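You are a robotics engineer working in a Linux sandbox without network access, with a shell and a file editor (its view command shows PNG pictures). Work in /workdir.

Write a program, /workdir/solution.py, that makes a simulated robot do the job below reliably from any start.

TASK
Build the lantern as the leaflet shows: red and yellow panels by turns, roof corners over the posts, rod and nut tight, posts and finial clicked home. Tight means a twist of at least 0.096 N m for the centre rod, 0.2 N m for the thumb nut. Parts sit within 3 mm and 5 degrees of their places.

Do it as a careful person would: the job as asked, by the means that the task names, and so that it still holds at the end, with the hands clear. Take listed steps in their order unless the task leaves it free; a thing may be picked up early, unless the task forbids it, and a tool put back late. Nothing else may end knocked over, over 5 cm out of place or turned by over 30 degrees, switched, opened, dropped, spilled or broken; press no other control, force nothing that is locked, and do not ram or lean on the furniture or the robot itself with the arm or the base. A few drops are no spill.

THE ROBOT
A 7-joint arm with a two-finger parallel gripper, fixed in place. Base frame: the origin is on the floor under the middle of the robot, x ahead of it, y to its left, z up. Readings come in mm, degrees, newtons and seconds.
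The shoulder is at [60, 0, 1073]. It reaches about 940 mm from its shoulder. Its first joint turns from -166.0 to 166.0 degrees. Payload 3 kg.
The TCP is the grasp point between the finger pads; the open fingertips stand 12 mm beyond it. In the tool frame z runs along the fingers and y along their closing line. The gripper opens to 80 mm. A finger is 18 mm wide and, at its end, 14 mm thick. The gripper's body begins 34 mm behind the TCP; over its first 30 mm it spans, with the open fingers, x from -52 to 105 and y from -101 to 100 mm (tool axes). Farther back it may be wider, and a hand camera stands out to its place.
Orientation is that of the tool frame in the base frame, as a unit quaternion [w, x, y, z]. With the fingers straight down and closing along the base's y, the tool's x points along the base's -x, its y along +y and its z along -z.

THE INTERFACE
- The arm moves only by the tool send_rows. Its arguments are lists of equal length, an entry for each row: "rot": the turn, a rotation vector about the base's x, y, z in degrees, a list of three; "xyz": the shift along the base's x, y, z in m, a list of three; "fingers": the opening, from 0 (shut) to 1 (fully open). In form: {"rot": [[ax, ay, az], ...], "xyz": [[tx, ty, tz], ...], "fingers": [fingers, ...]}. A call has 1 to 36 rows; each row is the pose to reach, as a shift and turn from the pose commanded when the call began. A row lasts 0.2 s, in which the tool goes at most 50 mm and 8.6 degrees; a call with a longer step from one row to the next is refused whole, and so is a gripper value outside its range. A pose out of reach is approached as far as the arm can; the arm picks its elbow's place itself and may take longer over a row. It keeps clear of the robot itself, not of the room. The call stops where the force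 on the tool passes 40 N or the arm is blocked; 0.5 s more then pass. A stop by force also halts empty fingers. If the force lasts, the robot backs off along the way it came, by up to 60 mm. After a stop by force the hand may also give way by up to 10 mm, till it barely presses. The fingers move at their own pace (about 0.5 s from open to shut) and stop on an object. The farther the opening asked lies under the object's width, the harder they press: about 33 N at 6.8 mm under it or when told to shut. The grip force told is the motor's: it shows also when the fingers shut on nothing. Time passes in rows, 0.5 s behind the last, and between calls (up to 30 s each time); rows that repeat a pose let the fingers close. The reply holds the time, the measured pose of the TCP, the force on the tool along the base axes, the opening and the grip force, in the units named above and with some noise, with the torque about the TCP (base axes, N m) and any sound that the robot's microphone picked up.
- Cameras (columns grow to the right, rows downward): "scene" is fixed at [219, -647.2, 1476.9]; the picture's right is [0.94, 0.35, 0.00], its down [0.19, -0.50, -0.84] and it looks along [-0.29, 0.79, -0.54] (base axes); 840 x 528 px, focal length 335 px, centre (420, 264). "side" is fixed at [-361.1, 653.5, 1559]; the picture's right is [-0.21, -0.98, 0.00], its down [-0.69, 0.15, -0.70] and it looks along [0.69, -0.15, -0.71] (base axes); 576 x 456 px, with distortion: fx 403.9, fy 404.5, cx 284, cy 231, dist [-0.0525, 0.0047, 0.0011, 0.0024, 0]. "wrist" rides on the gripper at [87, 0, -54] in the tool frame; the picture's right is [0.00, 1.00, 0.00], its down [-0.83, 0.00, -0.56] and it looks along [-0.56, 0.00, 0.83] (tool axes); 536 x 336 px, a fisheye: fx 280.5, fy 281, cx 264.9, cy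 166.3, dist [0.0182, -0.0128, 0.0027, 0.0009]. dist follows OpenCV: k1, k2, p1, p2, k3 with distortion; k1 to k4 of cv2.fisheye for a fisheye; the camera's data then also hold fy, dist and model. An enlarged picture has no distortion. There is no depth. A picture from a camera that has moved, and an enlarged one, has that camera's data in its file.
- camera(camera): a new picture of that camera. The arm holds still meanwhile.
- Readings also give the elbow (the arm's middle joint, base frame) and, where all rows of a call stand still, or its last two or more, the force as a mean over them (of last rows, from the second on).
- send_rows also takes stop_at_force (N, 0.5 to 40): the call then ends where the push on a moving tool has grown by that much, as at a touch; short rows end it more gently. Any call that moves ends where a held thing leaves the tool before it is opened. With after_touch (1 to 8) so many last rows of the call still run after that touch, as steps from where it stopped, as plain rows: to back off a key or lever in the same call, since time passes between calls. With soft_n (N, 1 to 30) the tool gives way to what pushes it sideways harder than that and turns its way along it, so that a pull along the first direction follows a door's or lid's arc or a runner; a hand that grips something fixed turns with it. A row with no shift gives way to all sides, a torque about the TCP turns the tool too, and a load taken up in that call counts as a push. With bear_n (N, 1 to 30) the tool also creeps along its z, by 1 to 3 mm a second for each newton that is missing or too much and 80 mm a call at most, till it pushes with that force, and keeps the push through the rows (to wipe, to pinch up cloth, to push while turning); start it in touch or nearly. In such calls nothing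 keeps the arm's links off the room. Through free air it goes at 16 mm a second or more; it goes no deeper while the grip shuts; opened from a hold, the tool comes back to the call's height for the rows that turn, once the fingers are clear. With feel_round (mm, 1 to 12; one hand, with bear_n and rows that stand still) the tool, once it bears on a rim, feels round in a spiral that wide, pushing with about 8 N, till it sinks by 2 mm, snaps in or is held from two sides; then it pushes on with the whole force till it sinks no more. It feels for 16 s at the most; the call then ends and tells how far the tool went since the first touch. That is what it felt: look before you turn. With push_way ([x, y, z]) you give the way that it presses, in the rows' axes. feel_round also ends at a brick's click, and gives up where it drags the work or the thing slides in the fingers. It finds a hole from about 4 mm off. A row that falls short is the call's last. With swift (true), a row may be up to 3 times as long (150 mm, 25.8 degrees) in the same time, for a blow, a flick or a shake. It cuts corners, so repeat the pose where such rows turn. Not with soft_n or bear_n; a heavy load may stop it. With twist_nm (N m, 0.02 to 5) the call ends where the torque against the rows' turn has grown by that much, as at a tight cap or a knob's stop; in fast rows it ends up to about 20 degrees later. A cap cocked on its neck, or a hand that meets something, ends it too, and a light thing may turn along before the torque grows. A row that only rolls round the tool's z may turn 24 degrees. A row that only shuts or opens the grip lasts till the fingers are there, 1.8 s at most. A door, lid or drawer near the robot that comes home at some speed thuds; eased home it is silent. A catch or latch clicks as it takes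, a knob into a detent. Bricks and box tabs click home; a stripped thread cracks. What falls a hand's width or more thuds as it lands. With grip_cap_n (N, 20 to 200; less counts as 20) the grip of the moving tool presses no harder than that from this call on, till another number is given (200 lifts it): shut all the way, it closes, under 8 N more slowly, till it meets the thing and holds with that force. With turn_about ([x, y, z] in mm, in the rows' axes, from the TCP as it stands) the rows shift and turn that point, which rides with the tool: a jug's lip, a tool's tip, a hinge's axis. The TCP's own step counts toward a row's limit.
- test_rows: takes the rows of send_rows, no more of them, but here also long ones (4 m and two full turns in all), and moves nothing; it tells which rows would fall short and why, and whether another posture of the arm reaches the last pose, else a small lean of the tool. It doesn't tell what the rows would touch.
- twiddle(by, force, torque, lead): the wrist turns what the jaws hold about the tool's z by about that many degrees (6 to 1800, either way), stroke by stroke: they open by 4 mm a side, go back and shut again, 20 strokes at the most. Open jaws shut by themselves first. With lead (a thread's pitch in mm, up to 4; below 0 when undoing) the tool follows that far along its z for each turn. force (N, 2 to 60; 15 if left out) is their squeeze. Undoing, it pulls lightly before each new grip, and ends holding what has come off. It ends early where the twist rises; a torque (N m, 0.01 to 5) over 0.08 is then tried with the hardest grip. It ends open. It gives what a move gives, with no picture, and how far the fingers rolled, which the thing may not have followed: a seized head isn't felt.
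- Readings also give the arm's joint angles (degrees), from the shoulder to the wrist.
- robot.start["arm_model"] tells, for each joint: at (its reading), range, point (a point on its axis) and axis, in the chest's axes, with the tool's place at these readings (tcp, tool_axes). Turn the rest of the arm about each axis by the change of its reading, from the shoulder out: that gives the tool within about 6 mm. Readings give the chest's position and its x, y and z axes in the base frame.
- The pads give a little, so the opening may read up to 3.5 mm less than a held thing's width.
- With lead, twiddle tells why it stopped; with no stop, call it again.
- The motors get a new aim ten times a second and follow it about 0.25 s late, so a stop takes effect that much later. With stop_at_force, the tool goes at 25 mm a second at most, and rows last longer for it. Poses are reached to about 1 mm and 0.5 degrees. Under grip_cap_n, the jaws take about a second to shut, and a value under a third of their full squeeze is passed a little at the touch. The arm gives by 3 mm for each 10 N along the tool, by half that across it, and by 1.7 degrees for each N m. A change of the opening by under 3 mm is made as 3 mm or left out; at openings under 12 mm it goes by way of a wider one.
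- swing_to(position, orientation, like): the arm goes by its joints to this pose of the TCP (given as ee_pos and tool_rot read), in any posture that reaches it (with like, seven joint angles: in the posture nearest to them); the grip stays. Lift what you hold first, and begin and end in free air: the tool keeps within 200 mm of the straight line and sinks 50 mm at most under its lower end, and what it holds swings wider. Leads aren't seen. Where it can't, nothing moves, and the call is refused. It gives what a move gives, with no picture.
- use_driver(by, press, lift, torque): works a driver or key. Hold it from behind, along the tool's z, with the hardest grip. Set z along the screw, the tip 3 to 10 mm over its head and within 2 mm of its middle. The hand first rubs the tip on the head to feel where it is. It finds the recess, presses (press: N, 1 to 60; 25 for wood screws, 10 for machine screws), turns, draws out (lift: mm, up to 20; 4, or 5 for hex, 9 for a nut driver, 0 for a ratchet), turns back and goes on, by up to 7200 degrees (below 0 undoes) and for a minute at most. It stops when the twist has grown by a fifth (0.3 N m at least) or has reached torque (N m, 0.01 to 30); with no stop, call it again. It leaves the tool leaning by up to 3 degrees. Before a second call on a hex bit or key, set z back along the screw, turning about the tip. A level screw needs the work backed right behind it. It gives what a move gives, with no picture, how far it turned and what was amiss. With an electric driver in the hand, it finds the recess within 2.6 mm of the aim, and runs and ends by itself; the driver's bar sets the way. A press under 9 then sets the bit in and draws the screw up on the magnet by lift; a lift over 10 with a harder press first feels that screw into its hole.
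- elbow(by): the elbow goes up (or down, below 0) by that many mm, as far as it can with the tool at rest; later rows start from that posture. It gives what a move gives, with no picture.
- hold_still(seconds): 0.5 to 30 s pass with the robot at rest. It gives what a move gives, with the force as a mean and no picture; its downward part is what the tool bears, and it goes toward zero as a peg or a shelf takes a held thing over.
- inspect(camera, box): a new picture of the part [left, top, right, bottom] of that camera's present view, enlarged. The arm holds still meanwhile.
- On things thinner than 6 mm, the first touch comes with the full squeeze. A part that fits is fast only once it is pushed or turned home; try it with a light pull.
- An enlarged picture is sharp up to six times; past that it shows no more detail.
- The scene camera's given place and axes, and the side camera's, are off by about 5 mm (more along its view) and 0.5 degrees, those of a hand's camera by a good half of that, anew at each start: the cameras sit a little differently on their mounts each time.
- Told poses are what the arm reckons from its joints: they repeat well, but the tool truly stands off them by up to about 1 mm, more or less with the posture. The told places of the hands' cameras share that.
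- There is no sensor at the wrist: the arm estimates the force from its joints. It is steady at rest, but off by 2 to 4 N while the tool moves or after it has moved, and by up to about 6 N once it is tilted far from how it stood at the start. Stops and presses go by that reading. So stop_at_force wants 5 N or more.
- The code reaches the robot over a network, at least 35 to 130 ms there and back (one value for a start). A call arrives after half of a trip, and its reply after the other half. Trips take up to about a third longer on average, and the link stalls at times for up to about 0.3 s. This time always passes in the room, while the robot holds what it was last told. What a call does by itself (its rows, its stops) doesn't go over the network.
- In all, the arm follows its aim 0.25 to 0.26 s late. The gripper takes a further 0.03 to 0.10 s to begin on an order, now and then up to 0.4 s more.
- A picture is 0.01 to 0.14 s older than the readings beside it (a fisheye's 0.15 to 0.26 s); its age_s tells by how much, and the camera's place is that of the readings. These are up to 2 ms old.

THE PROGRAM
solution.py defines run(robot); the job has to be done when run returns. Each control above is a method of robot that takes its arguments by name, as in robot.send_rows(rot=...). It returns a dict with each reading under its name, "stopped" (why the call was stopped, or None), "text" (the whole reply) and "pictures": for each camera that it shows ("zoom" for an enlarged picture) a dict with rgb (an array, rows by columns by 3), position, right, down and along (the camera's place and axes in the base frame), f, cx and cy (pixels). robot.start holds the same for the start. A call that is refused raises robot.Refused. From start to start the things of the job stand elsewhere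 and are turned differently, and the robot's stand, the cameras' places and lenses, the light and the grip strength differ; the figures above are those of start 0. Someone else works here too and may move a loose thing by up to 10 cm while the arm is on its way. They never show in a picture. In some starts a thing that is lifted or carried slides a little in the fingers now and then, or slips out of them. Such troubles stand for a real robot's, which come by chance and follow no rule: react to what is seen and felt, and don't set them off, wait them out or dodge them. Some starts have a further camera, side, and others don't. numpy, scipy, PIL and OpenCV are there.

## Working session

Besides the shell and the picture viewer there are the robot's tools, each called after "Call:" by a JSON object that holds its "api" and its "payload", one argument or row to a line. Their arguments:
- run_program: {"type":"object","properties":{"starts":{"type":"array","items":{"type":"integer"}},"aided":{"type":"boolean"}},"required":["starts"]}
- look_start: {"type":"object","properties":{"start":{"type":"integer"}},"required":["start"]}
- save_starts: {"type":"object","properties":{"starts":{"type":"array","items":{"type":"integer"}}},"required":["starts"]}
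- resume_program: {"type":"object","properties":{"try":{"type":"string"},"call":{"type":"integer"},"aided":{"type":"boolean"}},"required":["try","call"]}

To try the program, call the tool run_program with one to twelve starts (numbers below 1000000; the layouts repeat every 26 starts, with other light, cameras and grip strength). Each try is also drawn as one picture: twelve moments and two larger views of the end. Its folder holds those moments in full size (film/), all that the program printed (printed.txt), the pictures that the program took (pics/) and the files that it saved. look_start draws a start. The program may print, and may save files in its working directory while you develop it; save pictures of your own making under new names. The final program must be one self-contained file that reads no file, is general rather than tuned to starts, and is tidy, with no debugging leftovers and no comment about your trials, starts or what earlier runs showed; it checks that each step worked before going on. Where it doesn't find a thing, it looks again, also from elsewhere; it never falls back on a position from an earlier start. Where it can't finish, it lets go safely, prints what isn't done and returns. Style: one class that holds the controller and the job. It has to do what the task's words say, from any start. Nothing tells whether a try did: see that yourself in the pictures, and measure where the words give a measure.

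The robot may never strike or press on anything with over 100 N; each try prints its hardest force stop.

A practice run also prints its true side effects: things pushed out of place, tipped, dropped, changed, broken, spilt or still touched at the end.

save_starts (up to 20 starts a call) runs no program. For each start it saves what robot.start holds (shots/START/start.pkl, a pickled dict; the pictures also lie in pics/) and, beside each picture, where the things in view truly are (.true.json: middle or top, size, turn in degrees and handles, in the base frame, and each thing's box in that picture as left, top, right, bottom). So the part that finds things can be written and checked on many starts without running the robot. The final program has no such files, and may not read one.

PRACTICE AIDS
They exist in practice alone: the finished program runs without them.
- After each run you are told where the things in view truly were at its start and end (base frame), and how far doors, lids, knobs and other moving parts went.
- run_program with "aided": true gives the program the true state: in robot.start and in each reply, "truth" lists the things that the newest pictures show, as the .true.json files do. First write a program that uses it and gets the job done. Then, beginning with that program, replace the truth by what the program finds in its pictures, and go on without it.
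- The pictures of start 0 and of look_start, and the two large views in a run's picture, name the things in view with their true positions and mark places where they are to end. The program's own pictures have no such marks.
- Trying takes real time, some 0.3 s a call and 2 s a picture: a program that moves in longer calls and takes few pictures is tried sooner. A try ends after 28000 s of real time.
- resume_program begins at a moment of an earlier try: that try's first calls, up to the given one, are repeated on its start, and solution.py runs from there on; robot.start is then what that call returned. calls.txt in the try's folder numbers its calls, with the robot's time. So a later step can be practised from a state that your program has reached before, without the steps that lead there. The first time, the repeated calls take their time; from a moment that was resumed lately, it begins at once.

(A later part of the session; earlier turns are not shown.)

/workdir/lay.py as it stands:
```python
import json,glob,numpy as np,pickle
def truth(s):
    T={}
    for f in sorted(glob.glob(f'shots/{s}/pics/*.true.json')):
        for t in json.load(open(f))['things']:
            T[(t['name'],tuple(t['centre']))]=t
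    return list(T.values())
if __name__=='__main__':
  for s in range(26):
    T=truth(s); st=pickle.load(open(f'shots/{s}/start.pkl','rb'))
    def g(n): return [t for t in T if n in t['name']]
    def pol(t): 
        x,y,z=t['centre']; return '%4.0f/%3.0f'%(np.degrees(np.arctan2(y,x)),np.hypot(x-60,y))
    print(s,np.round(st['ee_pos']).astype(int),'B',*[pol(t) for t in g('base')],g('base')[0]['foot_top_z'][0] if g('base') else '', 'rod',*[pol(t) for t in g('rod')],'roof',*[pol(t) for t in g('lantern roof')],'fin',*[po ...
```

```bash
cd /workdir && ls && cat build.sh && wc -l src/*.py && diff <(cat src_045/*.py) <(cat src/*.py) | wc -l
```

```text
__pycache__
build.sh
cs.py
dbg.py
dev.py
ed.py
fk.py
good_045.py
lantern.py
lay.py
lg
log.txt
m1.txt
m2.txt
mk.sh
mock.py
mock2.py
mont.py
p1.py
pf.py
pics
prof.py
runs
shots
show.py
sm
sm2
solution.py
src
src_042
src_044
src_045
src_050
src_mid
src_old
start0
t1.py
t10.py
t11.py
t12.py
t13.py
t14.py
t15.py
t16.py
t17.py
t18.py
t19.py
t2.py
t20.py
t21.py
t22.py
t23.py
t24.py
t25.py
t26.py
t3.py
t4.py
t5.py
t6.py
t7.py
t8.py
t9.py
v
vis.py
cd /workdir && cat src/a_geo.py src/b_shapes.py src/b2_handling.py src/c_sight.py src/d_class.py src/e_job.py src/f_steps.py src/g_run.py > lantern.py
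cat lantern.py src/z_dev.py > dbg.py; python3 -c "import dbg"
   155 src/a_geo.py
   140 src/b2_handling.py
   166 src/b_shapes.py
   240 src/c_sight.py
   433 src/d_class.py
   334 src/e_job.py
   310 src/f_steps.py
     9 src/g_run.py
   249 src/z_dev.py
  2036 total
248
```

```bash
cd /workdir; cat sm2; cat mock.py
```

```text
#!/usr/bin/env python3
import sys,re,glob
for d in sorted(sum([glob.glob('runs/%s*'%a) for a in sys.argv[1:]],[])):
    steps=[]
    for l in open(d+'/log.txt'):
        l=l.rstrip()
        if l.startswith('--- step'): w=l.split(); steps.append(['%s%s'%(w[2],w[3][:3])])
        elif not steps: continue
        elif l.startswith('!! DEV DROP'): steps[-1].append('LOW' if 'LOW' in l else 'DROP')
        elif l.startswith('!!'):
            t=l[3:].replace('Trying again, as the ','')
            if 'slipped' in t and steps[-1][-1] in('LOW','DROP'): continue
            steps[-1].append('<'+re.sub(r'(red |yellow )?panel |post |rod |lamp |nut |finial |roof |frame ','',t)[:34]+'>')
        elif l.startswith(' plan') and 'NONE' not in l: steps[-1].append(re.search(r' (H|\d) pick',l).group(1))
        elif 'left the tool' in l: steps[-1].append('SLIP')
        elif 'passed its limit' in l: steps[-1].append('FORCE'+l.split()[0])
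        elif 'short' in l and 'test_rows' not in l: steps[-1].append('SHORT'+l.split()[0])
    print(d[5:]); [print('  ',*s) for s in steps if s[1:]!=['H']]
import sys,pickle,time,traceback
from lantern import *
import lantern as LN
from lay import truth
np.set_printoptions(precision=1,suppress=True,linewidth=200)
class Robot:
    class Refused(Exception): pass
    def __init__(s,k):
        s.start=pickle.load(open(f'shots/{k}/start.pkl','rb')); s.T=hand_pose(s.start['ee_pos']); w,x,y,z=s.start['tool_rot']; s.T[:3,:3]=Rotation.from_quat([x,y,z,w]).as_matrix(); s.w=80; s.rows=0; s.calls=0; s.b=None; s.worst={}; s.tw=0
    def out(s,**k):
        x,y,z,w=Rotation.from_matrix(s.T[:3,:3]).as_quat(); s.calls+=1
        return dict(**{'joint angles':[0]*7},ee_pos=s.T[:3,3].copy(),tool_rot=[w,x,y,z],gripper_width=s.w,stopped=None,text='',**k)
    def send_rows(s,rot,xyz,fingers,**k):
        assert len(rot)<=36; T0=s.T.copy(); b=s.b
        for r,x in list(zip(rot,xyz))[:6 if k.get('stop_at_force')==33 else 99]:
            T=pose(turn=r)@T0; T[:3,3]=T0[:3,3]+1000*np.array(x)
            assert norm((T-s.T)[:3,3])<=50 and norm(turn_of(T@inv(s.T)))<=8.6,(norm((T-s.T)[:3,3]),norm(turn_of(T@inv(s.T))))
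            s.T=T; s.rows+=1
            p=b.posture(T); rad=norm((T[:3,3]-b.shoulder)[:2])
            for key,val in (('stretch',b.stretch(T)),('-stretch',-b.stretch(T)),('-rad',-norm((moved(T,-207*UP)-b.shoulder)[:2])),('yaw',p[2]),('-yaw',-p[2])):
                if val>s.worst.get(key,(-1e9,))[0]: s.worst[key]=(round(val),b.now)
            if b.table and s.rows%2:
                c=b.clearance(moved(T,ARM_SKIN),b.solids(),b.table+8)
                if -c>s.worst.get('-room',(-1e9,))[0]: s.worst['-room']=(round(-c),b.now,[f.name for f in traceback.extract_stack()][3:-1],p.round())
        s.w=max(fingers[-1]*80,b.way.width-.5 if b.way else 0)
        return s.out(heard='snap' if k.get('stop_at_force')==33 else None)
    def test_rows(s,**k): return 'x'
    def twiddle(s,by,**k):
        r=s.out(**{'fingers rolled':20}); r['stopped']='the twist'; return r
class B(LanternBuilder):
    now='start'
    def look(s): return SimpleNamespace(tool=s.tool,camera=s.tool@LENS)
    def look_at(s,points,margin=8):
        w=SimpleNamespace(**{**vars(s.wide_view),'camera':s.tool@LENS}); sh=within(w,project(w,points)).mean()
        if sh<s.seen.get(s.now,1): s.seen[s.now]=round(float(sh),2)
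        return s.look()
    def fit(s,views,thing,start,spread,parts=(),**o): return SimpleNamespace(pose=start,support=0.9,seen=1,mount=np.eye(4))
    def search(s,kind,v,r,p,sp,part): return SimpleNamespace(pose=part.pose,score=1)
    def settle(s,part,views,start): return SimpleNamespace(pose=start,support=1)
    def roof_turn(s):
        LanternBuilder.roof_turn(s); s.n=getattr(s,'n',0)+1; return 4 if s.n in(1,3) else -4.5 if s.n==5 else s.roof_allowance
    def stroke(s,*a): s.bump=3; return LanternBuilder.stroke(s,*a)
    bump=0
    def send(s,*a,**k):
        r=LanternBuilder.send(s,*a,**k); s.tool=raised(s.tool,s.bump); s.bump=0; return r
    def stances(s,*a,**k):
        if k.get('slack')==2: s.notes.append('SLACK '+s.now)
        return LanternBuilder.stances(s,*a,**k)
    def fill(s,kind,seat):
        s.now=kind; LanternBuilder.fill(s,kind,seat)
    def lower(s,home,height,*a,**k): return max(LanternBuilder.lower(s,home,height,*a,**k),7 if s.way.twist else 0)
    def present(s,*a):
        r=LanternBuilder.present(s,*a)
        if s.now in('finial','lamp','rod'): s.notes.append('%s %s'%(s.now,s.posture(s.home(r)).round()))
        return r
    def find_base(s):
        T=truth(s.k); s.table=740.
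        def add(kind,P): s.things.append(SimpleNamespace(kind=kind,model=SHAPES[kind],pose=P,seat=None)); return s.things[-1]
        g=lambda n:[t for t in T if n in t['name']]
        P=lambda t,z:pose(t['centre'][:2]+[z],(0,0,t['yaw']))
        s.base=add('base',P(g('base')[0],740)); s.base.seat=np.eye(4); s.spots=[pose(s.base.pose[:3,3],(0,0,s.ahead()))@pose((-150,y,0)) for y in (0,-45,45,-90,90)]
        for kind,n,z in (('rod','rod',748),('lamp','lamp',748),('frame','frame',755),('roof','lantern roof',748),('nut','nut',748)): add(kind,P(g(n)[0],z))
        s.racks+=placed(s.loose('rod')[0].pose,SHAPES['rod'].rack)
        for row,n in (('post row','post'),('panel row','panel')):
            L=sorted(g(n),key=lambda t:norm(np.array(t['centre'][:2])-s.loose('rod')[0].pose[:2,3])); C=np.array([t['centre'] for t in L],float); a=bearing(C[-1]-C[0])-90
            if n=='post': C=C[0]+np.arange(6)[:,None]*50*unit(C[-1]-C[0]); L=[dict(centre=list(c)) for c in C]
            if len(L)<6: raise SystemExit('short row %d'%len(L))
            R=pose([*C.mean(0)[:2],748],(0,0,a)); s.racks+=placed(R,SHAPES[row].rack)
            for t in L: add('post' if n=='post' else t['name'],pose(t['centre'][:2]+[748],(0,0,a)))
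        t=g('finial')[0]; add('finial',pose(t['centre'],(0,0,t['yaw']))@pose(turn=(0,t['tilt'],0))@pose(-16.5*UP))
        s.lift=s.things[-1]
    def survey(s,kinds): pass
for k in map(int,sys.argv[1:]) if __name__=='__main__' else []:
    t=time.time(); r=Robot(k); b=B(r); b.k=k; r.b=b; b.seen={}; b.notes=[]
    try: b.build()
    except SystemExit as e: print(k,e); continue
    except Exception: print(traceback.format_exc()[-500:])
    print(k,r.worst,{a:v for a,v in b.seen.items() if v<0.6},*[n for n in dict.fromkeys(b.notes) if 'SLACK' in n],'%.0fs'%(time.time()-t),flush=True)
```

```bash
cd /workdir && bash build.sh && (nohup python3 mock.py $(seq 0 25) > m1.txt 2>&1 &) ; cat src/a_geo.py src/b2_handling.py
```

```text
"""Builds the six-sided lantern of the leaflet.

The wrist camera finds every part by its colour and measures it by fitting its outline.
Each part is then picked, measured again in the fingers, fitted, and checked in its place.
Lengths are in mm and angles in degrees; a pose is a 4 x 4 matrix.
"""
from itertools import product
from types import SimpleNamespace

import cv2
import numpy as np
from numpy.linalg import inv, norm
from scipy.spatial.transform import Rotation

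UP = np.array([0.0, 0.0, 1.0])


# ---------------------------------------------------------------- poses

def pose(at=(0, 0, 0), turn=(0, 0, 0)):
    """The pose at a place, turned by a rotation vector."""
    matrix = np.eye(4)
    matrix[:3, :3] = Rotation.from_rotvec(turn, degrees=True).as_matrix()
    matrix[:3, 3] = at
    return matrix


def turn_of(matrix):
    return Rotation.from_matrix(matrix[:3, :3]).as_rotvec(degrees=True)


def spin(angle):
    return pose(turn=(0, 0, angle))


def raised(matrix, height):
    return pose(height * UP) @ matrix


def moved(matrix, points):
    return np.asarray(points, float) @ matrix[:3, :3].T + matrix[:3, 3]


def unit(vector):
    return vector / (norm(vector, axis=-1, keepdims=True) + 1e-12)


def heading(angle):
    angle = np.radians(angle)
    return np.stack([np.cos(angle), np.sin(angle), np.zeros_like(angle)], -1)


def bearing(vector):
    return np.degrees(np.arctan2(vector[1], vector[0]))


def tilt_of(matrix):
    return np.degrees(np.arccos(np.clip(matrix[2, 2], -1, 1)))


def apart(one, other):
    """The level distance between two poses."""
    return norm(one[:2, 3] - other[:2, 3])


def turned(matrix, point, turn):
    """The pose, turned about a point."""
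    return pose(point, turn) @ pose(-point) @ matrix


def hand_pose(at, yaw=0, lean=0):
    """Fingers down, the camera looking along yaw; a lean above 0 lowers the camera's side."""
    return pose(at, (0, 0, yaw)) @ pose(turn=(0, 180 - lean, 0))


def grid(radius, step):
    """Level points that fill a circle round the origin."""
    points = np.stack(np.meshgrid(*[np.arange(-radius, radius + 1, step)] * 2, [0.0]), -1).reshape(-1, 3)
    return points[norm(points, axis=1) <= radius]


def ramp(value, low, high):
    return np.clip((value - low) / (high - low), 0, 1)


# ---------------------------------------------------------------- solids

def block(middle, size, turn=(0, 0, 0)):
    return pose(middle, turn), np.array(size) / 2, False


def drum(radius, low, high, at=(0, 0, 0)):
    return pose(at + UP * (low + high) / 2), np.array([radius, radius, (high - low) / 2]), True


def prism(radius, low, high):
    """A six-sided prism with a corner on x."""
    size = (radius, radius * 3 ** 0.5, high - low)
    return [block(UP * (low + high) / 2, size, (0, 0, angle)) for angle in (0, 60, 120)]


def placed(matrix, solids):
    return [(matrix @ frame, half, is_round) for frame, half, is_round in solids]


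def solids_of(things):
    return [solid for thing in things for solid in placed(thing.pose, thing.model.solids)]


def distances(points, solids):
    """How far each point lies outside the solids (below 0 inside)."""
    nearest = np.full(len(points), np.inf)
    for frame, half, is_round in solids:
        local = np.abs((points - frame[:3, 3]) @ frame[:3, :3])
        if is_round:
            over = np.stack([np.hypot(local[:, 0], local[:, 1]), local[:, 2]], 1) - half[1:]
        else:
            over = local - half
        gap = norm(np.maximum(over, 0), axis=1) + np.minimum(over.max(1), 0)
        nearest = np.minimum(nearest, gap)
    return nearest


def skin(solids, pitch):
    """Points spread over the faces of the solids."""
    points = []
    for frame, half, is_round in solids:
        steps = [np.linspace(-1, 1, int(2 * h / pitch) + 2) for h in half]
        mesh = np.stack(np.meshgrid(*steps), -1).reshape(-1, 3)
        mesh = mesh[np.abs(mesh).max(1) == 1]
        if is_round:
            mesh[:, :2] /= np.maximum(norm(mesh[:, :2], axis=1, keepdims=True), 1)
        points.append(moved(frame, mesh * half))
    return np.vstack(points)


def hidden(eye, points, solids):
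    """Which points lie behind the solids, seen from the eye."""
    covered = np.zeros(len(points), bool)
    for frame, half, is_round in solids:
        half = half - 0.3
        start = (points - frame[:3, 3]) @ frame[:3, :3]
        way = (eye - points) @ frame[:3, :3] + 1e-9
        ends = (-half - start) / way, (half - start) / way
        enter, leave = np.minimum(*ends).max(1), np.maximum(*ends).min(1)
        if is_round:
            speed = (way[:, :2] ** 2).sum(1)
            middle = -(start * way)[:, :2].sum(1) / speed
            miss = ((start + middle[:, None] * way)[:, :2] ** 2).sum(1)
            chord = np.sqrt(np.maximum(half[0] ** 2 - miss, 0) / speed)
            enter, leave = np.maximum(enter, middle - chord), np.minimum(leave, middle + chord)
        covered |= np.maximum(enter, 0) < np.minimum(leave, 1)
    return covered




# ---------------------------------------------------------------- how each part is handled

def handling(width, grasps, hover=45, gates=(), pitch=(0, 0), guides=("base",), spare=14, lift=30, aside=0,
             racked=False, twist=0.0, clicks=False, topples=110, dip=0):
    """How a kind of part is taken and fitted.

    width: between the fingers; spare: the opening beyond that; grasps: (cost, the tool's pose on the part);
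    racked: whether a rack holds it; lift: to get it free; guides: the built parts that show its seat;
    aside: how far it has to be held out of their way; hover: above its seat, clear of them;
    gates: heights that it only gets below once it is in line; pitch: between tries at a gate, along
    and across the fingers; twist: the torque that makes it tight; clicks: whether it clicks home;
    topples: the greatest tilt at which it is looked for after a fall, 90 where both ends are alike;
    dip: how far the fingertips feel for the ground under it."""
    return SimpleNamespace(**locals())


def end_over_end(part):
    """The part's pose with its ends exchanged."""
    return turned(part.pose, moved(part.pose, part.model.middle), 180 * part.pose[:3, 0])


def axial_grasps(height, leans, back=0, cost=0.1):
    return [(cost * abs(lean), hand_pose(height * UP, 0, lean) @ pose(-back * UP)) for lean in leans]


def lying_grasps(heights, leans, thickness, yaw=0):
    """Grasps across a part that lies on the ground, with the fingertips just clear of that. The heights,
    and the leans from its axis, are given best first; the camera may be on either side."""
    grasps = []
    for rank, lean in enumerate(leans):
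        cosine, sine, _ = np.abs(heading(lean))
        back = 12 + (9 * cosine + 1 - thickness / 2) / sine
        grasps += [(rank + place, hand_pose(height * UP, yaw, side * lean) @ pose(-back * UP))
                   for place, height in enumerate(heights) for side in (1, -1)]
    return grasps


def tilted_rests(kind, tilt, roll=90):
    """The ways to put a kind of part down at the origin at a tilt, other than with its top along x."""
    model = SHAPES[kind]
    rest = pose(turn=(0, tilt, 0)) @ spin(roll) @ pose(-model.middle)
    return [pose(-moved(rest, model.skin)[:, 2].min() * UP, (0, 0, angle)) @ rest for angle in range(60, 301, 30)]


def regrasp(width, grasps, rests, then=None, dip=0):
    """A way to take a part, the poses in which to put it on the table, and the way to take it from there."""
    return SimpleNamespace(way=handling(width, grasps, spare=min(11, 80 - width), dip=dip), rests=rests, then=then)


def stand_up(kind, width, heights, thickness=None, yaw=0, dip=0):
    """Takes a fallen part high up and stands it on the table."""
    grasps = lying_grasps(heights, (64, 52, 76), thickness or width, yaw)
    return regrasp(width, grasps, [spin(angle) for angle in ((0, 45, 135) if yaw else (0,))], HANDLING[kind], dip)


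def lay_out(kind, width, heights, thickness=None, yaw=0, dip=0):
    """Takes a fallen part wherever there is room and lays it so that it can be stood up."""
    grasps = lying_grasps(heights, (90, 105, 75, 120, 60, 135), thickness or width, yaw)
    return regrasp(width, grasps, tilted_rests(kind, 90), STANDING[kind].way, dip)


def face_grasps(heights, leans):
    """Grasps of a panel by its faces, near a long edge."""
    return [(rank + place, hand_pose((-side * 18, 0, height), 0, side * lean))
            for rank, lean in enumerate(leans) for place, height in enumerate(heights) for side in (1, -1)]


PANEL_GRASPS = [(0.1 * abs(lean) + 2 * (height - 124), hand_pose((-np.sign(lean) * 13, 0, height), 0, lean))
                for lean in (-32, -24, 24, 32) for height in (124, 128)]
PANEL_HANDLING = handling(4, PANEL_GRASPS, 30, [15], (1.0, 0.8), racked=True, topples=90)
HANDLING = {
    "rod": handling(8, axial_grasps(180, (0, 6, 12), cost=0.5), 30, [9.8], (1.2, 1.0),
                    lift=36, racked=True, twist=0.096),
    "lamp": handling(36, axial_grasps(65, (55, -64), 3), 212, [194, 103], (3, 3), spare=18, aside=170),
    "post": handling(15, axial_grasps(122, (0, 10, 20, 30, 38, -10, -20, -30)), 35, [14.5], (1.5, 1.0),
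                     spare=12, racked=True, clicks=True),
    "red panel": PANEL_HANDLING,
    "yellow panel": PANEL_HANDLING,
    "frame": handling(10.5, [(0, hand_pose((40, 0, 13)))], 96, [80, 6.5], (1.5, 1.5),
                      ("post", "rod"), aside=170, topples=40),
    "roof": handling(30.5, [(0, hand_pose(46 * UP, yaw)) for yaw in (0, 30)], 86, [35.5, 13], (0.7, 0.7),
                     ("frame", "rod"), spare=18, aside=270, topples=40),
    "nut": handling(29, axial_grasps(13.5, (0,)), 44, [22], (0.7, 0.55), ("roof", "rod"), twist=0.2, topples=90),
    "finial": handling(23, axial_grasps(22, (0, 20, -20, 38, -38, 48, -48, 58, -58), 6), 30, [6], (0.7, 0.7),
                       ("roof", "rod", "nut"), clicks=True),
}
PANELS = ("red panel", "yellow panel")
STANDING = {
    "rod": stand_up("rod", 15.5, (80, 100, 60)),
    "lamp": stand_up("lamp", 36, (55,)),
    "post": stand_up("post", 15, (110, 90, 65)),
    "finial": stand_up("finial", 22.5, (22,)),
    **{kind: stand_up(kind, 56, (110, 90, 70), 4, 90, dip=5) for kind in PANELS},
}
EDGE_TO_FOOT = regrasp(4, face_grasps((115, 100), (70, 50)), [spin(angle) for angle in (0, 45, 135)], PANEL_HANDLING)
RIM_TO_FACE = regrasp(29, axial_grasps(6.5, (55, 65, 45), 5), tilted_rests("nut", 30))
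FACE_TO_RIM = regrasp(29, [(0, hand_pose(11.3 * UP, 0, 135) @ pose((9, 0, -12)))],
                      tilted_rests("nut", 103), RIM_TO_FACE.way)
LAMP_BY_ITS_ENDS = regrasp(74.5, [(0, pose((0, 10, 37.2), (-90, 0, 0)) @ hand_pose((0, 0, 0)))],
                           tilted_rests("lamp", 90), STANDING["lamp"].way)
# What to do with a part that has fallen over, best first.
RESCUES = {
    "rod": [STANDING["rod"], lay_out("rod", 15.5, (80, 60, 100, 40, 20, 8)),
            lay_out("rod", 7.6, (128, 150, 185), 15.5)],
    "lamp": [STANDING["lamp"], lay_out("lamp", 36, (40, 55, 28, 66)), LAMP_BY_ITS_ENDS],
    "post": [STANDING["post"], lay_out("post", 15, (70, 90, 50, 110, 30, 125, 12))],
    "nut": [RIM_TO_FACE],
    "finial": [STANDING["finial"], lay_out("finial", 22.5, (22,))],
    **{kind: [EDGE_TO_FOOT, STANDING[kind], lay_out(kind, 56, (66, 90, 42, 114, 18), 4, 90, dip=5),
              regrasp(4, face_grasps((66, 94, 38, 120, 12), (90, 65, 115, 40, 140)),
                      tilted_rests(kind, 90, 0), EDGE_TO_FOOT.way)]
       for kind in PANELS},
}
# The shut fingers, to push with, just clear of the ground at the origin.
PUSHERS = [(0.03 * abs(lean), hand_pose((1.5 + 9 * abs(heading(lean)[1])) * UP, 0, lean) @ pose(-12 * UP))
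           for lean in (0, -18, -34)]

# The leaflet's steps: each kind of part and its seats on the base.
GROOVE = pose((GROOVE_CIRCLE, 0, 16), (0, 0, 90))
STEPS = [
    ("rod", [pose(BASE_HEIGHT * UP)]),
    ("lamp", [pose(BASE_HEIGHT * UP)]),
    ("post", [pose(SOCKET_CIRCLE * heading(angle) + 16 * UP) for angle in CORNERS]),
    ("red panel", [spin(angle) @ GROOVE for angle in (30, 150, 270)]),
    ("yellow panel", [spin(angle) @ GROOVE for angle in (90, 210, 330)]),
    ("frame", [pose(150.4 * UP)]),
    ("roof", [pose(160.7 * UP)]),
    ("nut", [pose(208.7 * UP)]),
    ("finial", [pose(224.3 * UP)]),
]
THREAD_LEAD = 1.25
THREAD_LENGTH = 7.5
# Where to try a part that lands on a rim, in units of its pitch, nearest first.
NEAR_TRIES = np.array([radius * heading(angle) for radius, angles in (
    (0, [0]), (1, [0, 180, 60, 240, 120, 300]), (2, [0, 180]), (1.8, [30, 210, 150, 330, 90, 270]),
    (3, [0, 180]), (2.7, [20, 200, 160, 340, 60, 240, 120, 300])) for angle in angles])
```

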